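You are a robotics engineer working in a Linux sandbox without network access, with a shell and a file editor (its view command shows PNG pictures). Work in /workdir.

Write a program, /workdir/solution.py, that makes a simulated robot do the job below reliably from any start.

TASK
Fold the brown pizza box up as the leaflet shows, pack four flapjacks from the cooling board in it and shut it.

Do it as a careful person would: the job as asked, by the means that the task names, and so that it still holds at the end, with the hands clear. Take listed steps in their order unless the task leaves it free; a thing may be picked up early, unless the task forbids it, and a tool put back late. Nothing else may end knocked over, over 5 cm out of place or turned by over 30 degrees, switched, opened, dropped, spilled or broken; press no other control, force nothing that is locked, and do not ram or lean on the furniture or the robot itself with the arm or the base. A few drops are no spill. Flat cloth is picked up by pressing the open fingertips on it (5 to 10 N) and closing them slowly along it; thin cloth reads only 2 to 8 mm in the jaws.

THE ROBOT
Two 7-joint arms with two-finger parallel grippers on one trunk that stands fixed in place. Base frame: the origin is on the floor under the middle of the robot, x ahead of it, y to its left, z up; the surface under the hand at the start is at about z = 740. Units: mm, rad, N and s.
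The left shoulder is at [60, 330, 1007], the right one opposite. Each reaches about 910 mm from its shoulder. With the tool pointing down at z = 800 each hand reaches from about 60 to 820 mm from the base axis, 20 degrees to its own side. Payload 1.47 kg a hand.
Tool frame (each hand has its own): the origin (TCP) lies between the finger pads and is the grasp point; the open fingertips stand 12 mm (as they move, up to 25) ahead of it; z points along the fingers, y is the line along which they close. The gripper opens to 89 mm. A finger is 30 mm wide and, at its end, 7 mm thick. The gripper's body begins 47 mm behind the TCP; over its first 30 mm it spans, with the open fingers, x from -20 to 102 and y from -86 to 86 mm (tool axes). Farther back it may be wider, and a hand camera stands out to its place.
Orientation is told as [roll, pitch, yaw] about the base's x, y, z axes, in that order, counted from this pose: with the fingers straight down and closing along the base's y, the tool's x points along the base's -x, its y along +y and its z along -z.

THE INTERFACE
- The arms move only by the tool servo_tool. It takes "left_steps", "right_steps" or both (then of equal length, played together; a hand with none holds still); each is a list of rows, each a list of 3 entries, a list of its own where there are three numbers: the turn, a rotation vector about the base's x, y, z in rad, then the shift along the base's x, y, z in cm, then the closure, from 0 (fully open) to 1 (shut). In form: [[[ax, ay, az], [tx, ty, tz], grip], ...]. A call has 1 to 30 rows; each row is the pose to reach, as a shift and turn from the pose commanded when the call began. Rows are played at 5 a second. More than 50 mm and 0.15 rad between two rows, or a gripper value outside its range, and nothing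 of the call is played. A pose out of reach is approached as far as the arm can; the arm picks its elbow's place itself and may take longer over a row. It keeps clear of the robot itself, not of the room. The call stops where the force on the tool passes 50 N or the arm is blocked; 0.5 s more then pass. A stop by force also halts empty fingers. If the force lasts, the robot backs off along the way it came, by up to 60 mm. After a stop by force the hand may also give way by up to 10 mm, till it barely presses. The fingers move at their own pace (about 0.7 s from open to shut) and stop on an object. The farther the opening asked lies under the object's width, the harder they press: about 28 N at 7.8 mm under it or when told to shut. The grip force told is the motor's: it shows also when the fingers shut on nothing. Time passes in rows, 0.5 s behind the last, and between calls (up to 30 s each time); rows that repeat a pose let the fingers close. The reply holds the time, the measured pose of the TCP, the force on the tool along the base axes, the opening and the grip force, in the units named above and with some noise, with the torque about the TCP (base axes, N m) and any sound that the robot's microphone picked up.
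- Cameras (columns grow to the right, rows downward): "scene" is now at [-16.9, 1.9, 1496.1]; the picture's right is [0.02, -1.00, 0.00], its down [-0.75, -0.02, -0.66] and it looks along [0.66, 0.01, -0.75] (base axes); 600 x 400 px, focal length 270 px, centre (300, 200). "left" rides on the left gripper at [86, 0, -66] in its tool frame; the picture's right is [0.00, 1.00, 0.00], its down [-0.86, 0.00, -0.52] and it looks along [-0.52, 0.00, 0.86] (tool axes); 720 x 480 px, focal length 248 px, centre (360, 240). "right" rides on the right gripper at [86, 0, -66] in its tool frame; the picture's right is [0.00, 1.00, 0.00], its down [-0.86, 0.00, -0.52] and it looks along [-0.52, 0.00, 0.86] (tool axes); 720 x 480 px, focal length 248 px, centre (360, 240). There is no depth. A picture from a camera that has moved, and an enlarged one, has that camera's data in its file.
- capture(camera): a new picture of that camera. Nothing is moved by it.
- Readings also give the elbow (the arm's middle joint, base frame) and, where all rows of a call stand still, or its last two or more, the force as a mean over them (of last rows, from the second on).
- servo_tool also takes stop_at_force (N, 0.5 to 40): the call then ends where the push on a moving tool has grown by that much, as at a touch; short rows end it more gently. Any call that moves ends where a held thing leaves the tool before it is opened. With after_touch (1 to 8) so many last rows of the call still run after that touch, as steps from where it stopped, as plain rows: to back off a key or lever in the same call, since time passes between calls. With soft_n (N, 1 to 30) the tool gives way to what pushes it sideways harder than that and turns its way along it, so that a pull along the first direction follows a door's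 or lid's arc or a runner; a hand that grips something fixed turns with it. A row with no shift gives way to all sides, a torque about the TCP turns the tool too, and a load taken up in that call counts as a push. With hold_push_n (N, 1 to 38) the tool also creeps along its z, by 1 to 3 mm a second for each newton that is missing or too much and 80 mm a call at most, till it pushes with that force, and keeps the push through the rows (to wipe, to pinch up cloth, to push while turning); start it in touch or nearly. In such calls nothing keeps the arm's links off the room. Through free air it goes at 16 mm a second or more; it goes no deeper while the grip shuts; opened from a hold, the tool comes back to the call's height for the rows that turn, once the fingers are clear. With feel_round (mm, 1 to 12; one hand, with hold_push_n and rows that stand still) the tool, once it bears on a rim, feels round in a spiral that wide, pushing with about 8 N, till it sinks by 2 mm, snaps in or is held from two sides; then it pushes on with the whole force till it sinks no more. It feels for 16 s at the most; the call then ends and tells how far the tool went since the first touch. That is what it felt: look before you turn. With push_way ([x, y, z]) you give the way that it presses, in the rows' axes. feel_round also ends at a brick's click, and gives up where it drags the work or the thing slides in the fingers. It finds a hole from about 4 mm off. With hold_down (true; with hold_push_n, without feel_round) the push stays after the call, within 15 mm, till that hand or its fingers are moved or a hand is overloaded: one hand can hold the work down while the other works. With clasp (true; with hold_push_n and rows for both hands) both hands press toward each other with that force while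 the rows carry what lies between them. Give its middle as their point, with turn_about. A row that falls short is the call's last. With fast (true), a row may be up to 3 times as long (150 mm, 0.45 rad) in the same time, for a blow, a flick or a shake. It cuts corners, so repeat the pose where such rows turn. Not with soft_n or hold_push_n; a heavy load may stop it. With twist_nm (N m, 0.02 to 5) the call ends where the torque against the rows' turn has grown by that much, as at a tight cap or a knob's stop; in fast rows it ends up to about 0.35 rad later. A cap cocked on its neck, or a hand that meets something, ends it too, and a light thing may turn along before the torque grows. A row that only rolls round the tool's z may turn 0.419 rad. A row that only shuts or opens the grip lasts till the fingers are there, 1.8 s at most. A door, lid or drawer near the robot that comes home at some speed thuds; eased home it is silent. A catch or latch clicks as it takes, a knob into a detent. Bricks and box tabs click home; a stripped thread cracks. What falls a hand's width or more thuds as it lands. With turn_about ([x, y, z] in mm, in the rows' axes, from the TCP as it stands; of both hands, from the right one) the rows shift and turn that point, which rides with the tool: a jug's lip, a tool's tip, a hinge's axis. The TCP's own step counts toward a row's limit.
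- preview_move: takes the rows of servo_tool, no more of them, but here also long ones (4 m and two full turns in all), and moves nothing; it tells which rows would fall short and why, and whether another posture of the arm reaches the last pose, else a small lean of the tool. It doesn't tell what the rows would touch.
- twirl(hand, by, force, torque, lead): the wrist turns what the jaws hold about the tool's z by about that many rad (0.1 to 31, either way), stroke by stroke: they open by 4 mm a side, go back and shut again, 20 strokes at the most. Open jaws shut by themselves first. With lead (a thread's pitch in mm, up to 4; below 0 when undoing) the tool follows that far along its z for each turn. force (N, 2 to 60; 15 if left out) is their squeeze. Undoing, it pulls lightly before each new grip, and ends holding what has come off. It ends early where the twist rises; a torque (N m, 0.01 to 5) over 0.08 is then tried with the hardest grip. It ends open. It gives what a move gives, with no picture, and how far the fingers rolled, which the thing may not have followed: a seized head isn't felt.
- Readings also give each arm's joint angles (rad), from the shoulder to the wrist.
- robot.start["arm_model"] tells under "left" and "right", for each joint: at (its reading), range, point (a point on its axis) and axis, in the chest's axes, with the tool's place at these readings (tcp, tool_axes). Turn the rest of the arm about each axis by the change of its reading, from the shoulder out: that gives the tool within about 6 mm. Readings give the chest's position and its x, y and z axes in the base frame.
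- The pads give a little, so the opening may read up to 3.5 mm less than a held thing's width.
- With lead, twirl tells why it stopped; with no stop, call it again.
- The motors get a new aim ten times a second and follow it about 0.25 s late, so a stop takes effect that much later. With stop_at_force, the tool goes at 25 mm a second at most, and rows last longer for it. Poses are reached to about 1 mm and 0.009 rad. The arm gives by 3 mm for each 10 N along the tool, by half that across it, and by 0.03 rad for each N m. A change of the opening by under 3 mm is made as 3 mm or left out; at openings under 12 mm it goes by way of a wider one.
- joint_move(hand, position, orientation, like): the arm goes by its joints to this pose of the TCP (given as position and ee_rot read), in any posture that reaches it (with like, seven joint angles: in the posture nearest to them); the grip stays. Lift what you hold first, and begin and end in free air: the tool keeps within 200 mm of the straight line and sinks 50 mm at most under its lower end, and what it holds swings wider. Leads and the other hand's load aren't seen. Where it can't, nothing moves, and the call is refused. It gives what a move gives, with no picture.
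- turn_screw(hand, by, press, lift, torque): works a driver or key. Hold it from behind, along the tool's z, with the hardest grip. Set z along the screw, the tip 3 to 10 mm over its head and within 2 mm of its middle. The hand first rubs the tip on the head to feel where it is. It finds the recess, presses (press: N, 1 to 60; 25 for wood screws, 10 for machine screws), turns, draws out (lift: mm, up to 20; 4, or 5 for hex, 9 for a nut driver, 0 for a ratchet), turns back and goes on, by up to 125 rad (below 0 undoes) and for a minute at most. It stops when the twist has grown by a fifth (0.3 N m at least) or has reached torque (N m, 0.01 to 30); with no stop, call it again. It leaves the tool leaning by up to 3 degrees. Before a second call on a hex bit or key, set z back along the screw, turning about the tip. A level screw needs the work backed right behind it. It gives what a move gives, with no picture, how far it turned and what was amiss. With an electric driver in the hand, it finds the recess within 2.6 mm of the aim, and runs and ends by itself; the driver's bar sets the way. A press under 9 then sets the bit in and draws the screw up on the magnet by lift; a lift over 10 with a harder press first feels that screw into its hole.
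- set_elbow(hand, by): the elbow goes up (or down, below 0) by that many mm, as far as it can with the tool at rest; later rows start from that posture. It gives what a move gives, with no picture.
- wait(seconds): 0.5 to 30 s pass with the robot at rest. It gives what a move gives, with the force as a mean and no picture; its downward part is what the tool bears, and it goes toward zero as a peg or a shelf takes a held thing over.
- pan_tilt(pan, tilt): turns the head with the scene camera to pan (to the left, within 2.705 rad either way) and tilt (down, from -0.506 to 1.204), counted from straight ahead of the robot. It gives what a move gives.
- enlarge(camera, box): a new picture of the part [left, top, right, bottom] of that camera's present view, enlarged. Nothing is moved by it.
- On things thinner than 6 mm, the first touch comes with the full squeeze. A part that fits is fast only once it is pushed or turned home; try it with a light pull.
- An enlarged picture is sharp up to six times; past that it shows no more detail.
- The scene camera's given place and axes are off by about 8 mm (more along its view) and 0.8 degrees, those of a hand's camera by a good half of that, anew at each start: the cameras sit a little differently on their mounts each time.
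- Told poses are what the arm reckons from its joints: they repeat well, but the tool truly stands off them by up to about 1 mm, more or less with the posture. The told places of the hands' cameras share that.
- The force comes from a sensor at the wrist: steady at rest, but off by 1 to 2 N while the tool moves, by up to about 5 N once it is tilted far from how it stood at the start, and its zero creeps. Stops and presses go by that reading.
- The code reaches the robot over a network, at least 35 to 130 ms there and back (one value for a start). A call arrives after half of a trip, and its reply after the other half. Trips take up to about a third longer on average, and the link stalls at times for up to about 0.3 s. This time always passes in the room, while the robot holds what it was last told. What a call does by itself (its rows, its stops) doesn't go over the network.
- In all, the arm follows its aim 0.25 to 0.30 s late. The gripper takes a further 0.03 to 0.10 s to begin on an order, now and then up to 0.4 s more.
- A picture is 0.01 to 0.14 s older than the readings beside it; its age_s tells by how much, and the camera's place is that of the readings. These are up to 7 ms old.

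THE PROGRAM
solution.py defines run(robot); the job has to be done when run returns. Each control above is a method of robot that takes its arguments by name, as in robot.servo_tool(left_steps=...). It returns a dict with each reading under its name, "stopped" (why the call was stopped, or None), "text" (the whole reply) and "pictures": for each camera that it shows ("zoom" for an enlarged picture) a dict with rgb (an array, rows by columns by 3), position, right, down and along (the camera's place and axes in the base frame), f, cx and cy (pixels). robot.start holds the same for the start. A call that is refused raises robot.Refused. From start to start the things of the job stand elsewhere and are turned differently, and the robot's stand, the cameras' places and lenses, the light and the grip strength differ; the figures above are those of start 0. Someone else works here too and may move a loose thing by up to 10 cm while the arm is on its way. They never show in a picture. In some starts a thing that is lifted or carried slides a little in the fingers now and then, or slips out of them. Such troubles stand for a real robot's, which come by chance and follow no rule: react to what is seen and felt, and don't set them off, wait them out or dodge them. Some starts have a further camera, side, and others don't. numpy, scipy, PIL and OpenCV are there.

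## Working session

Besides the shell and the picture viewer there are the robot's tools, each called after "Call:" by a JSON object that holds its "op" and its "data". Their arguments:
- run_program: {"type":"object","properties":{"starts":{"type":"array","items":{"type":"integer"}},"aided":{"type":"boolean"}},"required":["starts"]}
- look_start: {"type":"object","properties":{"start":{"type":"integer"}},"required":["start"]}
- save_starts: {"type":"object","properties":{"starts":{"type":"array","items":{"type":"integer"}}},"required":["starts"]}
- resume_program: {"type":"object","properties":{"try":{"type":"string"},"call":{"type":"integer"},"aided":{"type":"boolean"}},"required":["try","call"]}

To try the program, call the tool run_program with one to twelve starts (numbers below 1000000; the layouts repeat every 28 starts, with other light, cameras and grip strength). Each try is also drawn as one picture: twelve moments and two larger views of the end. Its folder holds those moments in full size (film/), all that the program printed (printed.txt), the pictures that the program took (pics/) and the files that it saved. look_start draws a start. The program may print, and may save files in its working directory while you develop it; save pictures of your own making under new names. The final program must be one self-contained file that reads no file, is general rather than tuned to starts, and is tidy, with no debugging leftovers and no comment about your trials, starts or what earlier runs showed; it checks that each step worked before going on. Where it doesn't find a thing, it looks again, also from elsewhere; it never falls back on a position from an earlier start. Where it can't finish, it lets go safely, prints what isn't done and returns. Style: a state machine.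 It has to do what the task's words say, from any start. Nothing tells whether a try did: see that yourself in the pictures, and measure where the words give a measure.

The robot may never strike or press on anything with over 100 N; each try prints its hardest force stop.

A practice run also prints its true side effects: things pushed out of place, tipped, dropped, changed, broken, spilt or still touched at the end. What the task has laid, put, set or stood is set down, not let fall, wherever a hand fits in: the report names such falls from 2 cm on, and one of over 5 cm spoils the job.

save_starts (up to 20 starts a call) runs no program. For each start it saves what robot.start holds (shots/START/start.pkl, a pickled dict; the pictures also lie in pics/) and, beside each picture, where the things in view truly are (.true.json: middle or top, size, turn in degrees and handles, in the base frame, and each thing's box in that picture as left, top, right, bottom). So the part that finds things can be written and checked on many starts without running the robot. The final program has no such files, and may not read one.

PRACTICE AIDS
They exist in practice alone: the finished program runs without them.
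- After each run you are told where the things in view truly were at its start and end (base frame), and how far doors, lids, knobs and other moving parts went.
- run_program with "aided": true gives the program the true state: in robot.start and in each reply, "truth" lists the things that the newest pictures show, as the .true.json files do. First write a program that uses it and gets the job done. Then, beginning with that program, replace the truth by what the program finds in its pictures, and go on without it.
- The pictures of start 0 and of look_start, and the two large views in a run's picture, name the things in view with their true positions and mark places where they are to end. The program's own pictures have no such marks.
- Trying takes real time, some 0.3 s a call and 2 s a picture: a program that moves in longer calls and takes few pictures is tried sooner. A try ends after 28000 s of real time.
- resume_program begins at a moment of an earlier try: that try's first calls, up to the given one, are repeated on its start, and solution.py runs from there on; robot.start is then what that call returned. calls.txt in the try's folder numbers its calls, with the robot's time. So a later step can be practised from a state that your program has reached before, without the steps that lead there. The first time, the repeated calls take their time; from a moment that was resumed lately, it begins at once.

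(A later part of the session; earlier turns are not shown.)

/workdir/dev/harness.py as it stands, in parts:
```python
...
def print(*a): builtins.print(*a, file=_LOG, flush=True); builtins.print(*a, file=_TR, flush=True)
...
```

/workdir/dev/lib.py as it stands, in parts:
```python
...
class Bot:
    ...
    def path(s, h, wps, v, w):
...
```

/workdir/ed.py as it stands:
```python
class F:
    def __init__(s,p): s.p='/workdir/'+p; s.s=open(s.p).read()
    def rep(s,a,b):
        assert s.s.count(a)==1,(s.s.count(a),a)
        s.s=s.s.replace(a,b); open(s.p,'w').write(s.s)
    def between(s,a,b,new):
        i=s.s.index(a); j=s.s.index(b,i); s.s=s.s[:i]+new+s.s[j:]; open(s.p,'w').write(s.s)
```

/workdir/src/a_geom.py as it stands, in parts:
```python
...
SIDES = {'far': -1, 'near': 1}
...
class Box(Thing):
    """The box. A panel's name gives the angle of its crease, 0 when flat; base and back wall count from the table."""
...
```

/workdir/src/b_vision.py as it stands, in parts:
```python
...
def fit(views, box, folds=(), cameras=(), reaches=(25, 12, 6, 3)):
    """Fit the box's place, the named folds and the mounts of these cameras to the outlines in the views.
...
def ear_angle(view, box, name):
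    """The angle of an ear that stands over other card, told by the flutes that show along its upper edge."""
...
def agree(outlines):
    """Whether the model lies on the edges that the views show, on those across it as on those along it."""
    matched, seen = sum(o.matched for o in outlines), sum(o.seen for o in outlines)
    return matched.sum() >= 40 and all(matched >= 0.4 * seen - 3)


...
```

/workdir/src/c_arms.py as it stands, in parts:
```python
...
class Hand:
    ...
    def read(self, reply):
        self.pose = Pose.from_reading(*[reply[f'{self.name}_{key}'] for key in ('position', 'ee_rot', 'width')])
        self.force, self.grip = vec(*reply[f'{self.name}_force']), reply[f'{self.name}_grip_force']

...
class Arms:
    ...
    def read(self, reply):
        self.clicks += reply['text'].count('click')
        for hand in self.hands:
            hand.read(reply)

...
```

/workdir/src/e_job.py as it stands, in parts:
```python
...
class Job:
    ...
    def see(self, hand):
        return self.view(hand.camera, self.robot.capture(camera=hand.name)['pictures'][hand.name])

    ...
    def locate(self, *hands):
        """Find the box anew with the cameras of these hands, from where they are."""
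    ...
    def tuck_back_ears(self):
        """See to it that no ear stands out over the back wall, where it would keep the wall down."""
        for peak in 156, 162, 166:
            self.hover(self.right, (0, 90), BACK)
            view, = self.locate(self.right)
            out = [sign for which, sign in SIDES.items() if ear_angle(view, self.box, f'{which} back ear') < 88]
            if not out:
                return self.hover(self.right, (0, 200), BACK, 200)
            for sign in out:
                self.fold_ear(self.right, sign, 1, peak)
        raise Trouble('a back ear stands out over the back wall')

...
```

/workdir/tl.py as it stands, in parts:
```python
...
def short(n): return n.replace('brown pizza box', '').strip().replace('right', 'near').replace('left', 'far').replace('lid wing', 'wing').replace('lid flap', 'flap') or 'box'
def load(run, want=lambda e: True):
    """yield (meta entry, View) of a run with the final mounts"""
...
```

```bash
cd /workdir && cat src/b_vision.py
```

```text
# ---------------------------------------------------------------- vision

CARD_FROM_TABLE = vec(0.37, -0.07)      # step in (log red/green, log blue/green)
MAP_STEP = 3.0
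MAP_ORIGIN = vec(180, -750)
MAP_SHAPE = (300, 480)


def map_points(height):
    """The world points of the overhead map's cells at this height over the table."""
    cells = np.stack(np.meshgrid(*map(np.arange, MAP_SHAPE), indexing='ij'), -1)
    return np.dstack([MAP_ORIGIN + cells * MAP_STEP, np.full(MAP_SHAPE, TABLE + height)])


def map_cells(points):
    return (np.asarray(points)[..., :2] - MAP_ORIGIN) / MAP_STEP


def sample(image, pixels):
    """The image's values at these (column, row) places, 0 outside it."""
    grid = (np.asarray(pixels).reshape(-1, pixels.shape[-2], 2) - 0.5).astype(np.float32)
    values = cv2.remap(image, grid[..., 0], grid[..., 1], cv2.INTER_LINEAR)
    return values.reshape(pixels.shape[:-1] + image.shape[2:])


def fill_hulls(shape, outlines):
    mask = np.zeros(shape, np.uint8)
    for outline in outlines:
        hull = cv2.convexHull(np.clip(outline, -5000, 5000).astype(np.float32))
        cv2.fillConvexPoly(mask, np.round(hull * 16).astype(np.int32), 1, shift=4)
    return mask


class Camera:
    """What is learnt about one camera: how it sits on its mount and how it shows table and card."""

    def __init__(self, turn_doubt, shift_doubt):
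        self.mount = np.zeros(7)        # turn, shift and the focal length's error in per cent
        self.doubt = vec(*[turn_doubt] * 3, *[shift_doubt] * 3, 1.5)
        self.table = self.card = None
        self.settled = False

    def guess_colours(self, chroma, bright):
        a, b = chroma[::3, ::3].transpose(2, 0, 1)
        lit = bright[::3, ::3] > 35
        green = lit & (a < 0) & (b < 0) & (a + b < -0.22) & (b > -0.45)
        if green.mean() > 0.025:
            self.table = np.median(chroma[::3, ::3][green], 0)
        if self.table is None:
            raise Trouble('the table is not in view')
        guess = self.table + CARD_FROM_TABLE
        brown = lit & (np.hypot(a - guess[0], b - guess[1]) < 0.07)
        if brown.sum() > 500:
            self.card = np.median(chroma[::3, ::3][brown], 0)
        elif self.card is None:
            self.card = guess

    def settle_colours(self, views, box):
        """Take the colours for good from the blank and the table round it."""
        card, table = [], []
        for view in views:
            if view.camera is self:
                inside, lit = view.silhouette(box), view.bright > 35
                around = cv2.dilate(inside, np.ones((41, 41), np.uint8))
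                card.append(view.chroma[(inside > 0) & lit])
                table.append(view.chroma[(around > inside) & lit & (view.evidence < -0.5)])
        self.card, self.table = np.median(np.vstack(card), 0), np.median(np.vstack(table), 0)
        self.settled = True


class View:
    """A picture. `brown` runs from 0 on the table to 1 on card; `plain` marks pixels that are either.

    `evidence` speaks for card (1) or table (-1); `floor` marks the dull brown past the table's edge.
    """

    def __init__(self, camera, picture, edge=0.0):
        self.camera = camera
        self.position = vec(*picture['position'])
        self.axes = np.array([picture[k] for k in ('right', 'down', 'along')], float)
        self.f, self.middle = picture['f'], vec(picture['cx'], picture['cy'])
        rgb = cv2.GaussianBlur(np.asarray(picture['rgb'], np.float32), (0, 0), 0.7) + 4
        self.shape = rgb.shape[:2]
        self.bright = rgb.mean(2)
        self.chroma = np.log(rgb[..., ::2] / rgb[..., 1:2])
        self.darkest = rgb.min(2)
        if not camera.settled:
            camera.guess_colours(self.chroma, self.bright)
        span = camera.card - camera.table
        self.brown = ((self.chroma[..., 0] - camera.table[0]) / span[0]).astype(np.float32)
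        blue = self.chroma[..., 1] - camera.table[1] - self.brown * span[1]
        shade = 0.25 * np.clip(self.brown, 0, 1)
        self.plain = ((blue < 0.08) & (blue > -0.08 - shade) & (self.bright > 22)).astype(np.float32)
        self.evidence = self.plain * np.clip(4 * self.brown - 2, -1, 1)
        card, beyond = self.evidence > 0.5, self.beyond(edge)
        lit = np.percentile(self.bright[card & ~beyond], 80) if (card & ~beyond).any() else 0
        self.floor = beyond & (self.brown > 0.7) & (self.bright > 22) & ((blue > 0.08) | (self.bright < 0.7 * lit))
        self.evidence[self.floor] = 0

    def frame(self, mount):
        """The camera's true place and its axes as rows."""
        return self.position + mount[3:6] @ self.axes, from_rotvec(np.radians(mount[:3])) @ self.axes

    def beyond(self, edge):
        """Marks the pixels that look past a table's edge which runs at this x."""
        place, axes = self.frame(self.camera.mount)
        normal = axes @ vec(place[2] - TABLE, 0, edge - place[0])
        rows, columns = np.indices(self.shape)
        return (columns - self.middle[0]) * normal[0] + (rows - self.middle[1]) * normal[1] + self.f * normal[2] < 0

    def project(self, points, mount=None):
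        mount = self.camera.mount if mount is None else mount
        place, axes = self.frame(mount)
        local = (np.asarray(points) - place) @ axes.T
        return self.middle + self.f * (1 + mount[6] / 100) * local[..., :2] / np.maximum(local[..., 2:], 10)

    def scale(self, point):
        """Pixels to the millimetre at this point."""
        place, axes = self.frame(self.camera.mount)
        return self.f / max((point - place) @ axes[2], 50)

    def ripple(self):
        """The contrast of fine detail round each pixel."""
        shades = np.log(self.darkest + 10)
        return cv2.blur(abs(shades - cv2.GaussianBlur(shades, (0, 0), 2)), (3, 3))

    def speckle(self):
        """How mottled the picture is round each pixel; thin lines count for little."""
        return cv2.medianBlur(np.clip(2000 * self.ripple(), 0, 255).astype(np.uint8), 11).astype(np.float32)

    def oats(self):
        """How much each pixel speaks for (1) or against (-1) a flapjack, and for or against its top.

        A flapjack is yellower than card and mottled; its top is bright as well.
        """
        shades = np.clip(70 * np.log(self.darkest + 10) - 150, 0, 255).astype(np.uint8)
        mottle = cv2.blur(cv2.absdiff(shades, cv2.medianBlur(shades, 11)).astype(np.float32), (5, 5))
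        yellow = self.camera.card.sum() - self.chroma.sum(2)
        lit = np.clip((self.bright / np.median(self.bright[self.evidence < -0.5]) - 0.7) / 0.1, -1, 1)
        speckle = np.clip((self.speckle() - 45) / 15, -1, 1)
        body = np.maximum((yellow - 0.035) / 0.03 + np.clip((mottle - 2.5) / 2, -0.5, 1),
                          np.minimum.reduce([speckle, lit, (yellow + 0.02) / 0.03, (self.brown - 0.8) / 0.1]))
        body = np.where(self.brown > 0.6, np.clip(body, -1, 1), -1)
        top = np.clip(lit + np.minimum(speckle, 0), -1, body)
        return [(votes * (self.bright > 22)).astype(np.float32) for votes in (body, top)]

    def overhead(self, image, height=CARD / 2):
        return sample(image, self.project(map_points(height)))

    def shadow(self, thing):
        """The part of the overhead map that the thing hides from this camera."""
        place = self.frame(self.camera.mount)[0]
        outlines = [place + (p - place) * ((TABLE + CARD / 2 - place[2]) / (p[:, 2:] - place[2]))
                    for p in thing.pieces().values()]
        return fill_hulls(MAP_SHAPE, [map_cells(p)[:, ::-1] for p in outlines])

    def silhouette(self, thing):
        return fill_hulls(self.shape, [self.project(p) - 0.5 for p in thing.pieces().values()])


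def search(view, box, yaws):
    """Where on the table the box's outline suits the view best, and how well (1 at most)."""
    evidence = view.overhead(view.evidence)
    margin = 130
    padded = cv2.copyMakeBorder(evidence, *[margin] * 4, cv2.BORDER_CONSTANT, value=0)
    best = -math.inf, box
    for yaw in yaws:
        trial = box.changed(x=620.0, y=-100.0, yaw=float(yaw))
        inside = view.shadow(trial)
        around = cv2.dilate(inside, np.ones((11, 11), np.uint8))
        column, row, width, height = cv2.boundingRect(around)
        template = (2.0 * inside - around).astype(np.float32)[row:row + height, column:column + width]
        _, score, _, at = cv2.minMaxLoc(cv2.matchTemplate(padded, template, cv2.TM_CCORR))
        score /= around.sum()
        if score > best[0]:
            best = score, trial.changed(x=trial['x'] + (at[1] - margin - row) * MAP_STEP,
                                        y=trial['y'] + (at[0] - margin - column) * MAP_STEP)
    return best[1], best[0]


class Outline:
    """Points on a thing's outline in a view, each with the card-to-table edge found within reach of it."""

    def __init__(self, view, thing, reach):
        self.view = view
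        corners = thing.corners()
        self.scale = view.scale(corners.mean(0))
        ends, shares, normals = self.spread(thing)
        self.ends, self.shares, self.normals = ends, shares, normals
        run = abs((corners[ends[:, 1]] - corners[ends[:, 0]]) @ thing.axes)
        ways = np.stack([run[:, 0] > run[:, 1], run[:, 0] <= run[:, 1]], 1)
        pixels = view.project(self.points(corners))
        gap = max(3.0, 1.5 * self.scale)
        mask = view.silhouette(thing).astype(np.float32)
        free = sum(sample(mask, pixels + k * gap * normals) for k in (0.7, 1.2, 1.8)) < 0.3
        offsets = np.arange(-math.ceil(reach * self.scale + gap), math.ceil(reach * self.scale + gap) + 1)
        across = pixels[:, None] + offsets[:, None] * normals[:, None]
        brown, plain = sample(view.brown, across), sample(view.plain, across) > 0.9
        k, middle = int(round(gap)), len(offsets) // 2
        here, beyond = brown[:, k:-k - 1], brown[:, k + 1:-k]
        edge = ((here >= 0.5) & (beyond < 0.5) & (brown[:, :-2 * k - 1] > 0.7) & (brown[:, 2 * k + 1:] < 0.3)
                & plain[:, :-2 * k - 1] & plain[:, 2 * k + 1:])
        where = offsets[k:-k - 1] + (here - 0.5) / np.maximum(here - beyond, 1e-3)
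        where = np.where(edge, where, np.inf)
        offset = where[np.arange(len(where)), np.argmin(abs(where), 1)]
        found = free & np.isfinite(offset)
        self.seen = ways[free & plain[:, middle - k] & plain[:, middle + k]].sum(0)
        self.matched = ways[found & (abs(offset) < 2.5 + 1.5 * self.scale)].sum(0)
        self.ends, self.shares, self.normals = ends[found], shares[found], normals[found]
        self.targets = pixels[found] + offset[found, None] * normals[found]

    def spread(self, thing):
        """Points along every piece's hull, as pairs of corners with a share, and their outward normals."""
        ends, shares, normals, first = [], [], [], 0
        for piece in thing.pieces().values():
            pixels = self.view.project(piece)
            hull = cv2.convexHull(pixels.astype(np.float32), returnPoints=False)[:, 0]
            for a, b in zip(hull, np.roll(hull, -1)):
                along, length = pixels[b] - pixels[a], np.linalg.norm(piece[b] - piece[a])
                if length < 12 or np.linalg.norm(along) < 6:
                    continue
                normal = vec(along[1], -along[0]) / np.linalg.norm(along)
                normal *= np.sign(normal @ (pixels[a] - pixels.mean(0)))
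                for share in np.linspace(4, length - 4, int(min(length, np.linalg.norm(along)) / 4)) / length:
                    ends.append((first + a, first + b))
                    shares.append(share)
                    normals.append(normal)
            first += len(piece)
        return np.array(ends), np.array(shares)[:, None], np.array(normals)

    def points(self, corners):
        return corners[self.ends[:, 0]] * (1 - self.shares) + corners[self.ends[:, 1]] * self.shares

    def misses(self, corners, mount=None):
        """How far each point lies from its edge, in mm."""
        pixels = self.view.project(self.points(corners), mount)
        return ((pixels - self.targets) * self.normals).sum(1) / self.scale


def fit(views, box, folds=(), cameras=(), reaches=(25, 12, 6, 3)):
    """Fit the box's place, the named folds and the mounts of these cameras to the outlines in the views.

    Returns the box and the outlines that it then has.
    """
    names = ['x', 'y', 'yaw', *folds]
    for reach in reaches:
        outlines = [Outline(view, box, reach) for view in views]
        start = vec(*[box[name] for name in names])

        def unpack(numbers):
            mounts = dict(zip(cameras, numbers[len(names):].reshape(-1, 7)))
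            return box.changed(**dict(zip(names, numbers))), mounts

        def misses(numbers):
            trial, mounts = unpack(numbers)
            corners = trial.corners()
            gaps = np.concatenate([outline.misses(corners, mounts.get(outline.view.camera)) for outline in outlines])
            softened = np.sign(gaps) * np.sqrt(np.log1p((5 * gaps / reach) ** 2)) * reach / 5
            return np.concatenate([softened / 3, (numbers[:len(names)] - start) / 40,
                                   *[mount / camera.doubt for camera, mount in mounts.items()]])

        result = least_squares(misses, np.concatenate([start, *[camera.mount for camera in cameras]]),
                               x_scale='jac', max_nfev=20)
        box, mounts = unpack(result.x)
        for camera, mount in mounts.items():
            camera.mount = mount
    return box, [Outline(view, box, reaches[-1]) for view in views]


def fit_folds(views, box, names):
    """Try the named folds through their range for the angles at which the model covers card and little else."""
    def worth(trial):
        covered = sum(cv2.sumElems((view.evidence - view.floor) * view.silhouette(trial))[0] for view in views)
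        return covered - sum(abs(trial[name] - box[name]) for name in names)

    best, least = box, {name: -36 if name in EARS else 0 for name in names}
    for name in names:
        group = [n for n in (PANELS[name].parent, name) if n in names]
        coarse = itertools.product(*[range(least[n], 103, 6 * len(group)) for n in group])
        best = max([best, *(best.changed(**dict(zip(group, angles))) for angles in coarse)], key=worth)
        for step in 4, 2, 1:
            fine = itertools.product(*[(best[n], max(best[n] - step, least[n]), best[n] + step) for n in group])
            best = max([best.changed(**dict(zip(group, angles))) for angles in fine], key=worth)
    return best


def ear_angle(view, box, name):
    """The angle of an ear that stands over other card, told by the flutes that show along its upper edge."""
    def contrast(angle):
        corners = box.changed(**{name: angle}).pieces()[name].reshape(2, -1, 3).mean(0)
        rim = np.vstack([np.linspace(corners[1], corners[2], 15)[2:], np.linspace(corners[2], corners[3], 8)[1:]])
        return sample(ripple, view.project(rim)).mean()

    ripple = view.ripple()
    return max(range(56, 121, 2), key=contrast)


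def find_again(view, box, folds):
    """Where the box is and how the named folds stand, be it that the box has moved or that they have."""
    yaws = box['yaw'] + np.arange(-45, 46, 3)
    shapes = [fit_folds([view], place, folds) for place in (box, search(view, box, yaws)[0])]
    return max((search(view, shape, yaws) for shape in shapes), key=lambda found: found[1])[0]


def agree(outlines):
    """Whether the model lies on the edges that the views show, on those across it as on those along it."""
    matched, seen = sum(o.matched for o in outlines), sum(o.seen for o in outlines)
    return matched.sum() >= 40 and all(matched >= 0.4 * seen - 3)


def fit_flapjack(view, body, top, jack):
    """Shift and turn the flapjack until its silhouette and its top hold as much of their evidence as they can."""
    def worth(trial):
        pixels = view.project(trial.corners()) - 0.5
        covered = body[fill_hulls(view.shape, [pixels]) > 0].sum() + top[fill_hulls(view.shape, [pixels[4:]]) > 0].sum()
        return covered - trial.distance(jack) * view.scale(jack.world((0, 0, 0))) ** 2

    def climb(trial):
        best = worth(trial)
        for step in 4, 4, 2, 2, 1, 1, 0.5:
            for name, change in itertools.product(('x', 'y', 'yaw'), (step, -step)):
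                while (score := worth(moved := trial.changed(**{name: trial[name] + change}))) > best:
                    best, trial = score, moved
        return best, trial

    return max((climb(jack.changed(yaw=jack['yaw'] + turn)) for turn in (0, 45, 90, 135)), key=lambda c: c[0])[1]


def find_flapjacks(view, height):
    """The flapjacks in the view, taken to lie at this height."""
    (body, top), found = view.oats(), []
    for _ in range(12):
        patches = cv2.blur(view.overhead(top, height + FLAPJACK[2]), (11, 11))
        if patches.max() < 0.4:
            break
        x, y = MAP_ORIGIN + MAP_STEP * vec(*np.unravel_index(patches.argmax(), MAP_SHAPE))
        jack = fit_flapjack(view, body, top, Flapjack(x=x, y=y, z=height))
        face = view.project(jack.world([[(u, v, FLAPJACK[2]) for u in range(-20, 21, 4)] for v in range(-15, 16, 3)]))
        shades = sample(view.darkest, face)
        if shades.min() > 15 and np.median(abs(np.diff(shades))) > 3 and sample(top, face).mean() > 0.5:
            found.append(jack)
        top[cv2.dilate(fill_hulls(view.shape, [view.project(jack.corners()[4:])]), np.ones((3, 3), np.uint8)) > 0] = -1
    return found


def covered_floor(view, box):
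    """The (x, y) in the tray, one for each 4 square mm, at which the top of a flapjack shows."""
    grid = np.stack(np.meshgrid(np.arange(-74, 75, 2), np.arange(-60, 69, 2), [CARD + FLAPJACK[2]]), -1)[:, :, 0]
    covered = (sample(view.oats()[1], view.project(box.world(grid))) > 0.3).astype(np.uint8)
    covered = cv2.morphologyEx(covered, cv2.MORPH_CLOSE, np.ones((2, 2), np.uint8))
    return grid[cv2.morphologyEx(covered, cv2.MORPH_OPEN, np.ones((7, 7), np.uint8)) > 0][:, :2]


class Room:
    """The table's near edge and how far each place on the table is from everything but the box."""

    def __init__(self, view, box):
        evidence = view.overhead(view.evidence, 0)
        green = cv2.morphologyEx((evidence < -0.5).astype(np.uint8), cv2.MORPH_OPEN, np.ones((3, 3), np.uint8))
        hidden = cv2.dilate(view.shadow(box), np.ones((5, 5), np.uint8))
        hidden |= cv2.dilate(hidden, np.ones((25, 25), np.uint8)) & (view.overhead(view.bright, 0) < 45)
        nearest = [np.argmax(column) for column in green.T if column.sum() > 40]
        if len(nearest) < 60:
            raise Trouble("the table's edge is not in view")
        row = int(np.percentile(nearest, 30))
        self.edge = MAP_ORIGIN[0] + (row - 0.5) * MAP_STEP
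        taken = (1 - (green | hidden)).astype(np.uint8)
        taken[:row + 4] = 0
        taken = cv2.morphologyEx(taken, cv2.MORPH_OPEN, np.ones((4, 4), np.uint8))
        self.distance = cv2.distanceTransform(1 - taken, cv2.DIST_L2, 5) * MAP_STEP
        self.distance -= cv2.distanceTransform(taken, cv2.DIST_L2, 5) * MAP_STEP

    def clearance(self, points):
        cells = np.clip(np.round(map_cells(points)).astype(int), 0, np.array(MAP_SHAPE) - 1)
        return self.distance[cells[..., 0], cells[..., 1]]
```

```bash
cd /workdir && cat t21.py; cat tl.py; ls runs/074_start116/pics | head -100 | tr '\n' ' '
```

```text
exec(open('tl.py').read())
def ripple(v):
    shades = np.log(v.darkest + 10)
    return cv2.blur(abs(shades - cv2.GaussianBlur(shades, (0, 0), 2)), (3, 3))
def ear_angle(view, box, name, free=3):
    rip=ripple(view)
    def contrast(trial):
        angle, dy = trial
        faces = box.changed(**{name: angle}).pieces()[name].reshape(2, -1, 3).mean(0) + box.axes[:,1]*dy
        rim = np.vstack([np.linspace(faces[1], faces[2], 15)[2:], np.linspace(faces[2], faces[3], 8)[1:]])
        return sample(rip, view.project(rim)).mean()*(1-0.01*abs(dy))
    best=max(itertools.product(range(56, 121, 2), range(-free,free+1)), key=contrast)
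    return best[0]
if __name__=='__main__':
  for r in sys.argv[1:]:
    run=os.path.basename(r); out=[]
    m=json.load(open(f'{r}/meta.json'))
    sel=[e for e in m if e['cam']=='right' and e['where'][-2] in ('check',) and e['state'] in ('fold_front','fold_ears')]+[e for e in m if e['cam']=='right' and 'pinch_front' in e['where'] or e['cam']=='right' and e['state']=='raise_lid' and 'locate' in e['where']][:1]
    ns=[e['n'] for e in sel]
    for e,v in load(run,lambda e:e['n'] in ns):
        t={short(x['name']):x.get('now') for x in e['truth']}; b=Box(**e['box'])
        if e['state']=='raise_lid': b=fit([v],b)[0]
        out.append(e['state'][5:]+' '+' '.join('%d/%d/%s'%(ear_angle(v,b,n,0),ear_angle(v,b,n,4),t.get(n) and round(t[n])) for n in ('near back ear','far back ear')))
    print(run[2:],' | '.join(out),flush=True)
import zlib,base64,json,glob,os,sys,pickle,time
for f in sorted(glob.glob('/workdir/src/[a-d]*.py')): exec(open(f).read())
from PIL import Image
np.set_printoptions(precision=1, suppress=True, linewidth=200)
def pic(path):
    p=json.load(open(path[:-4]+'.json')); p['rgb']=np.asarray(Image.open(path).convert('RGB')); return p
def short(n): return n.replace('brown pizza box', '').strip().replace('right', 'near').replace('left', 'far').replace('lid wing', 'wing').replace('lid flap', 'flap') or 'box'
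def load(run, want=lambda e: True):
    """yield (meta entry, View) of a run with the final mounts"""
    m=json.load(open(f'/workdir/runs/{run}/meta.json'))
    files=sorted([f for f in glob.glob(f'/workdir/runs/{run}/pics/*.png') if not os.path.basename(f).startswith('000_')],key=lambda f:int(os.path.basename(f).split('_')[0]))
    files=files[-len(m):]
    cams={k:Camera(1,1) for k in ('scene','left','right')}
    for k in cams: cams[k].mount=np.array(m[-1]['mounts'][k])
    if any(e['state']!='survey' and e['state']!='SURVEY' for e in m):
        sv=[(e,View(cams[e['cam']],pic(f))) for e,f in zip(m,files) if e['state'] in('survey','SURVEY')][:8]
        if sv:
            for c in cams.values(): c.settle_colours([v for e,v in sv],truebox(sv[0][0]))
    try: edge=pickle.loads(zlib.decompress(base64.b64decode(list(json.load(open(f'/workdir/runs/{run}/snaps.json')).values())[0][1])))['room']['edge']
    except Exception: edge=0
    for e,f in zip(m,files):
        assert f.endswith(e['kind']+'.png'),(f,e['kind'])
        if want(e) or cams[e['cam']].card is None:
            p=pic(f); v=View(cams[e['cam']],p,edge); v.rgb=p['rgb']; v.file=f
            if want(e): yield e,v
def truebox(e):
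    t={short(x['name']):x for x in e['truth']}
    if 'box' not in t: return None
    b=Box(**{**e['box'],**dict(x=t['box']['centre'][0],y=t['box']['centre'][1],yaw=t['box']['yaw']),**{k:v['now'] for k,v in t.items() if 'now' in v}})
    L=b.changed(x=0,y=0,yaw=0).pieces(); K=[k for k in t if k in L and 'now' in t[k]]
    if len(K)>=5:
        mid=lambda k:(PANELS[k].outline.min(0)+PANELS[k].outline.max(0))/2
        def centre(k):
            o=np.c_[PANELS[k].outline,np.ones(len(PANELS[k].outline))]; A=np.linalg.lstsq(o,(L[k][:len(o)]+L[k][len(o):])/2,rcond=None)[0]; return (np.r_[mid(k),1]@A)[:2]
        P=np.array([centre(k) for k in K]+[(0,0)]); Q=np.array([t[k]['centre'][:2] for k in K]+[t['box']['centre'][:2]]); p=(P-P.mean(0))@[1,1j]; q=(Q-Q.mean(0))@[1,1j]
        z=(q*p.conj()).sum(); z/=abs(z); o=Q.mean(0)@[1,1j]-z*(P.mean(0)@[1,1j]); b=b.changed(x=o.real,y=o.imag,yaw=np.degrees(np.angle(z)))
    b.known=[k for k in t if 'now' in t[k]]
    return b
000_left.json 000_left.png 000_right.json 000_right.png 000_scene.json 000_scene.png 000_side.json 000_side.png 007_scene.json 007_scene.png 008_zoom.json 008_zoom.png 010_right.json 010_right.png 013_right.json 013_right.png 015_right.json 015_right.png 018_right.json 018_right.png 022_left.json 022_left.png 024_left.json 024_left.png 027_left.json 027_left.png 029_left.json 029_left.png 035_left.json 035_left.png 036_right.json 036_right.png 043_left.json 043_left.png 044_right.json 044_right.png 047_left.json 047_left.png 048_right.json 048_right.png 050_left.json 050_left.png 051_right.json 051_right.png 053_left.json 053_left.png 054_right.json 054_right.png 062_left.json 062_left.png 063_right.json 063_right.png 065_left.json 065_left.png 066_right.json 066_right.png 068_left.json 068_left.png 069_right.json 069_right.png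 072_left.json 072_left.png 073_right.json 073_right.png 080_left.json 080_left.png 081_right.json 081_right.png 083_left.json 083_left.png 084_right.json 084_right.png 086_left.json 086_left.png 087_right.json 087_right.png 093_left.json 093_left.png 094_right.json 094_right.png 099_right.json 099_right.png 120_right.json 120_right.png 125_left.json 125_left.png 126_right.json 126_right.png 131_right.json 131_right.png 151_right.json 151_right.png 154_right.json 154_right.png 167_right.json 167_right.png 171_left.json 171_left.png 172_right.json 172_right.png 
```

```bash
cd /workdir && cat > t23.py <<'E'
exec(open('tl.py').read())
# agreement in tuck_back_ears' locate, and ear angles with/without it
for r in sys.argv[1:]:
    run=os.path.basename(r); out=[]
    for e,v in load(run,lambda e:e['cam']=='right' and 'tuck_back_ears' in e['where']):
        t={short(x['name']):x.get('now') for x in e['truth']}; b=Box(**e['box'])
        b2,o=fit([v],b,[n for n in ('back wall','lid') if 2<b[n]<80])
        out.append('#%d m%s s%s %s ears '%(e['n'],o[0].matched,o[0].seen,'ok' if agree(o) else 'NO')+' '.join('%d/%d/%s'%(ear_angle(v,b,n),ear_angle(v,b2,n),t.get(n) and round(t[n])) for n in ('near back ear','far back ear'))+' bw %.0f/%s'%(b['back wall'],t.get('back wall')))
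    print(run[2:],'\n           '.join(out),flush=True)
E
time python3 t23.py runs/074_*
```

```text
4_start101 #342 m[67 94] s[70 96] ok ears 90/90/91 92/94/94 bw 0/0.2
           #443 m[56 93] s[58 93] ok ears 90/90/91 90/92/94 bw 10/11.8
4_start109 #196 m[ 67 155] s[ 67 154] ok ears 94/94/94 94/92/93 bw 0/0.2
           #303 m[ 59 151] s[ 59 151] ok ears 92/94/94 92/92/92 bw 12/12.3
4_start110 #199 m[ 56 135] s[ 82 134] ok ears 92/94/93 92/94/93 bw 0/0.1
           #300 m[ 30 143] s[ 58 142] ok ears 90/92/93 90/94/93 bw 11/12.4
4_start112 #311 m[ 67 149] s[ 67 154] ok ears 98/94/94 96/92/92 bw 0/0.1
           #412 m[ 64 134] s[ 64 137] ok ears 98/92/93 96/90/92 bw 12/10.7
4_start114 #167 m[ 73 145] s[ 73 147] ok ears 92/92/93 92/94/94 bw 0/0.2
           #268 m[ 57 145] s[ 58 149] ok ears 90/92/93 92/94/93 bw 12/12.6
4_start116 #211 m[ 19 156] s[ 66 153] NO ears 92/94/93 92/96/93 bw 0/0.0
           #238 m[ 27 148] s[ 72 146] ok ears 94/96/93 94/96/93 bw 0/-0.0
           #340 m[ 13 151] s[ 57 149] NO ears 94/94/93 94/94/93 bw 12/12.6
           #380 m[  8 142] s[ 63 142] NO ears 94/96/93 94/94/93 bw 11/12.9
           #420 m[ 17 149] s[ 56 147] NO ears 94/94/93 94/94/93 bw 11/13.1
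4_start117 #212 m[41 94] s[ 59 100] ok ears 96/94/94 94/92/92 bw 0/0.2
           #313 m[41 87] s[58 90] ok ears 94/94/94 94/92/92 bw 11/11.4
4_start118 #179 m[ 37 144] s[ 66 148] ok ears 92/92/92 92/94/93 bw 0/0.0
           #280 m[ 36 132] s[ 65 136] ok ears 90/92/92 92/94/93 bw 11/12.3
4_start120 #183 m[ 66 157] s[ 66 159] ok ears 90/92/93 90/92/93 bw 0/0.1
           #284 m[ 66 147] s[ 66 149] ok ears 90/90/93 92/92/93 bw 12/12.0
4_start121 #184 m[ 62 102] s[ 63 105] ok ears 90/94/94 90/94/92 bw 0/-0.1
           #286 m[57 96] s[58 99] ok ears 88/92/93 88/92/92 bw 11/11.5
4_start124 #243 m[ 75 146] s[ 75 149] ok ears 90/92/92 94/94/94 bw 0/0.1
           #344 m[ 37 142] s[ 66 142] ok ears 90/92/92 92/94/94 bw 10/11.2
4_start48 #225 m[32 87] s[ 48 101] ok ears 100/94/94 98/94/94 bw 0/0.1
           #326 m[29 87] s[ 47 102] ok ears 98/92/94 98/92/94 bw 14/11.6
real	0m12.174s
user	0m12.009s
sys	0m0.220s
```

```bash
cd /workdir && python3 - <<'E'
exec(open('/workdir/ed.py').read())
F('src/e_job.py').rep("""            view, = self.locate(self.right)
            out = [sign for which, sign in SIDES.items() if ear_angle(view, self.box, f'{which} back ear') < 88]
""","""            view = self.see(self.right)
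            box, _ = fit([view], self.box)
            out = [sign for which, sign in SIDES.items() if ear_angle(view, box, f'{which} back ear') < 88]
""")
E
grep -n "def tuck_back_ears" -A 14 src/e_job.py; cat src/a_geom.py
```

```text
427:    def tuck_back_ears(self):
428-        """See to it that no ear stands out over the back wall, where it would keep the wall down."""
429-        for peak in 156, 162, 166:
430-            self.hover(self.right, (0, 90), BACK)
431-            view = self.see(self.right)
432-            box, _ = fit([view], self.box)
433-            out = [sign for which, sign in SIDES.items() if ear_angle(view, box, f'{which} back ear') < 88]
434-            if not out:
435-                return self.hover(self.right, (0, 200), BACK, 200)
436-            for sign in out:
437-                self.fold_ear(self.right, sign, 1, peak)
438-        raise Trouble('a back ear stands out over the back wall')
439-
440-    def swing_lid(self, bend):
441-        """Hold the tray, get a finger under the lid, stand the back wall up and bend the lid forward by this angle."""
"""Fold a flat pizza box up, pack four flapjacks in it and shut it.

Lengths are in mm, forces in N and angles in degrees unless a name says otherwise.
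The box frame has its origin on the table under the middle of the base and y toward the lid.
The box is worked on with its lid to the robot's right, so that its +x side is the near one.
"""
import itertools
import math
import re
from collections import Counter, namedtuple
from enum import Enum

import cv2
import numpy as np
from scipy.optimize import least_squares
from scipy.spatial.transform import Rotation

TABLE = 740.0
UP = np.array([0.0, 0.0, 1.0])


class Trouble(Exception):
    """A step did not go as it should."""


# ---------------------------------------------------------------- geometry

def vec(*values):
    return np.array(values, float)


def sin(angle):
    return math.sin(math.radians(angle))


def cos(angle):
    return math.cos(math.radians(angle))


def heading(direction):
    return math.degrees(math.atan2(direction[1], direction[0]))


def way(angle):
    return vec(cos(angle), sin(angle), 0)


def wrap(angle, period=360):
    return (angle + period / 2) % period - period / 2


def from_rotvec(rotvec):
    return Rotation.from_rotvec(rotvec).as_matrix()


def to_rotvec(matrix):
    return Rotation.from_matrix(matrix).as_rotvec()


def about(axis, angle):
    return from_rotvec(np.asarray(axis, float) * math.radians(angle))


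# ---------------------------------------------------------------- the things

CARD = 3.0
SIDES = {'far': -1, 'near': 1}
EARS = [f'{which} {end} ear' for end in ('back', 'front') for which in SIDES]
NEAR, BACK, FAR, FRONT = 0, 90, 180, -90        # headings in the box frame
FLAPJACK = vec(52, 42, 18)
BOARD_HEIGHT = 10.0

Panel = namedtuple('Panel', 'parent crease out length outline')


def strip(half_a, y_a, half_b, y_b):
    return [(-half_a, y_a), (half_a, y_a), (half_b, y_b), (-half_b, y_b)]


def blank_panels():
    """The panels of the flat blank, parents first: a point of each crease and the way out from it."""
    panels = {
        'base': (None, (0, 76.5), (0, -1), 153, strip(81.5, -76.5, 81.5, 76.5)),
        'front wall': ('base', (0, -76.5), (0, -1), 48.1, strip(82, -76.5, 82, -124.6)),
        'wall top': ('front wall', (0, -124.6), (0, -1), 6.9, strip(79, -124.6, 79, -131.5)),
        'inner wall': ('wall top', (0, -131.5), (0, -1), 46, strip(79, -131.5, 76, -177.5)),
        'back wall': (None, (0, 76.5), (0, 1), 48.1, strip(82, 76.5, 82, 124.6)),
        'lid': ('back wall', (0, 124.6), (0, 1), 143.1, strip(77.3, 124.6, 77.3, 267.7)),
        'flap': ('lid', (0, 267.7), (0, 1), 39.8, strip(72, 267.7, 60.7, 307.5)),
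    }
    for name, s in SIDES.items():
        def mirrored(*points):
            return [(s * x, y) for x, y in points]
        side = f'{name} side'
        panels[side] = ('base', (s * 81.5, 0), (s, 0), 48.5,
                        mirrored((81.5, -73.3), (130, -73.3), (130, 73.3), (81.5, 73.3)))
        panels[f'{name} front ear'] = (side, (0, -73.3), (0, -1), 60.2, mirrored(
            (84.5, -73.3), (127.7, -73.3), (127.7, -113.5), (117.7, -133.5), (84.5, -133.5)))
        panels[f'{name} back ear'] = (side, (0, 73.3), (0, 1), 55.4, mirrored(
            (84.5, 73.3), (127.7, 73.3), (127.7, 108.7), (117.7, 128.7), (84.5, 128.7)))
        panels[f'{name} wing'] = ('lid', (s * 77.3, 0), (s, 0), 39.7, mirrored(
            (77.3, 128.5), (93, 137), (106, 151), (117, 175), (117, 246), (77.3, 261)))
        panels[f'{name} tab'] = ('inner wall', (0, -177.5), (0, -1), 3,
                                 mirrored((28, -177.5), (61, -177.5), (59, -180.5), (30, -180.5)))
    return {name: Panel(parent, vec(*crease, CARD / 2), vec(*out, 0), length, vec(*outline))
            for name, (parent, crease, out, length, outline) in panels.items()}


PANELS = blank_panels()


def prism(outline, height):
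    return np.array([(x, y, z) for z in (0, height) for x, y in outline])


class Thing:
    """Something made of convex pieces that stands at x, y and yaw; `values` holds all that can vary."""

    def __init__(self, **values):
        self.values = values

    def changed(self, **values):
        return type(self)(**{**self.values, **values})

    def __getitem__(self, name):
        return self.values.get(name, 0.0)

    @property
    def axes(self):
        return about(UP, self['yaw'])

    def world(self, points):
        return np.asarray(points, float) @ self.axes.T + vec(self['x'], self['y'], TABLE + self['z'])

    def corners(self):
        return np.vstack(list(self.pieces().values()))

    def local(self, points):
        return (np.asarray(points, float) - self.world(vec(0, 0, 0))) @ self.axes


class Box(Thing):
    """The box. A panel's name gives the angle of its crease, 0 when flat; base and back wall count from the table."""

    def pieces(self):
        frames, pieces = {None: (self.axes, self.world(vec(0, 0, 0)))}, {}
        for name, panel in PANELS.items():
            axes, origin = frames[panel.parent]
            if self[name]:
                fold = about(np.cross(panel.out, UP), self[name])
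                axes, origin = axes @ fold, origin + axes @ (panel.crease - fold @ panel.crease)
            frames[name] = axes, origin
            pieces[name] = prism(panel.outline, CARD) @ axes.T + origin
        return pieces


class Flapjack(Thing):
    def pieces(self):
        x, y = FLAPJACK[:2] / 2
        return {'flapjack': self.world(prism(strip(x, -y, x, y), FLAPJACK[2]))}

    def distance(self, other):
        return math.hypot(other['x'] - self['x'], other['y'] - self['y'])
```

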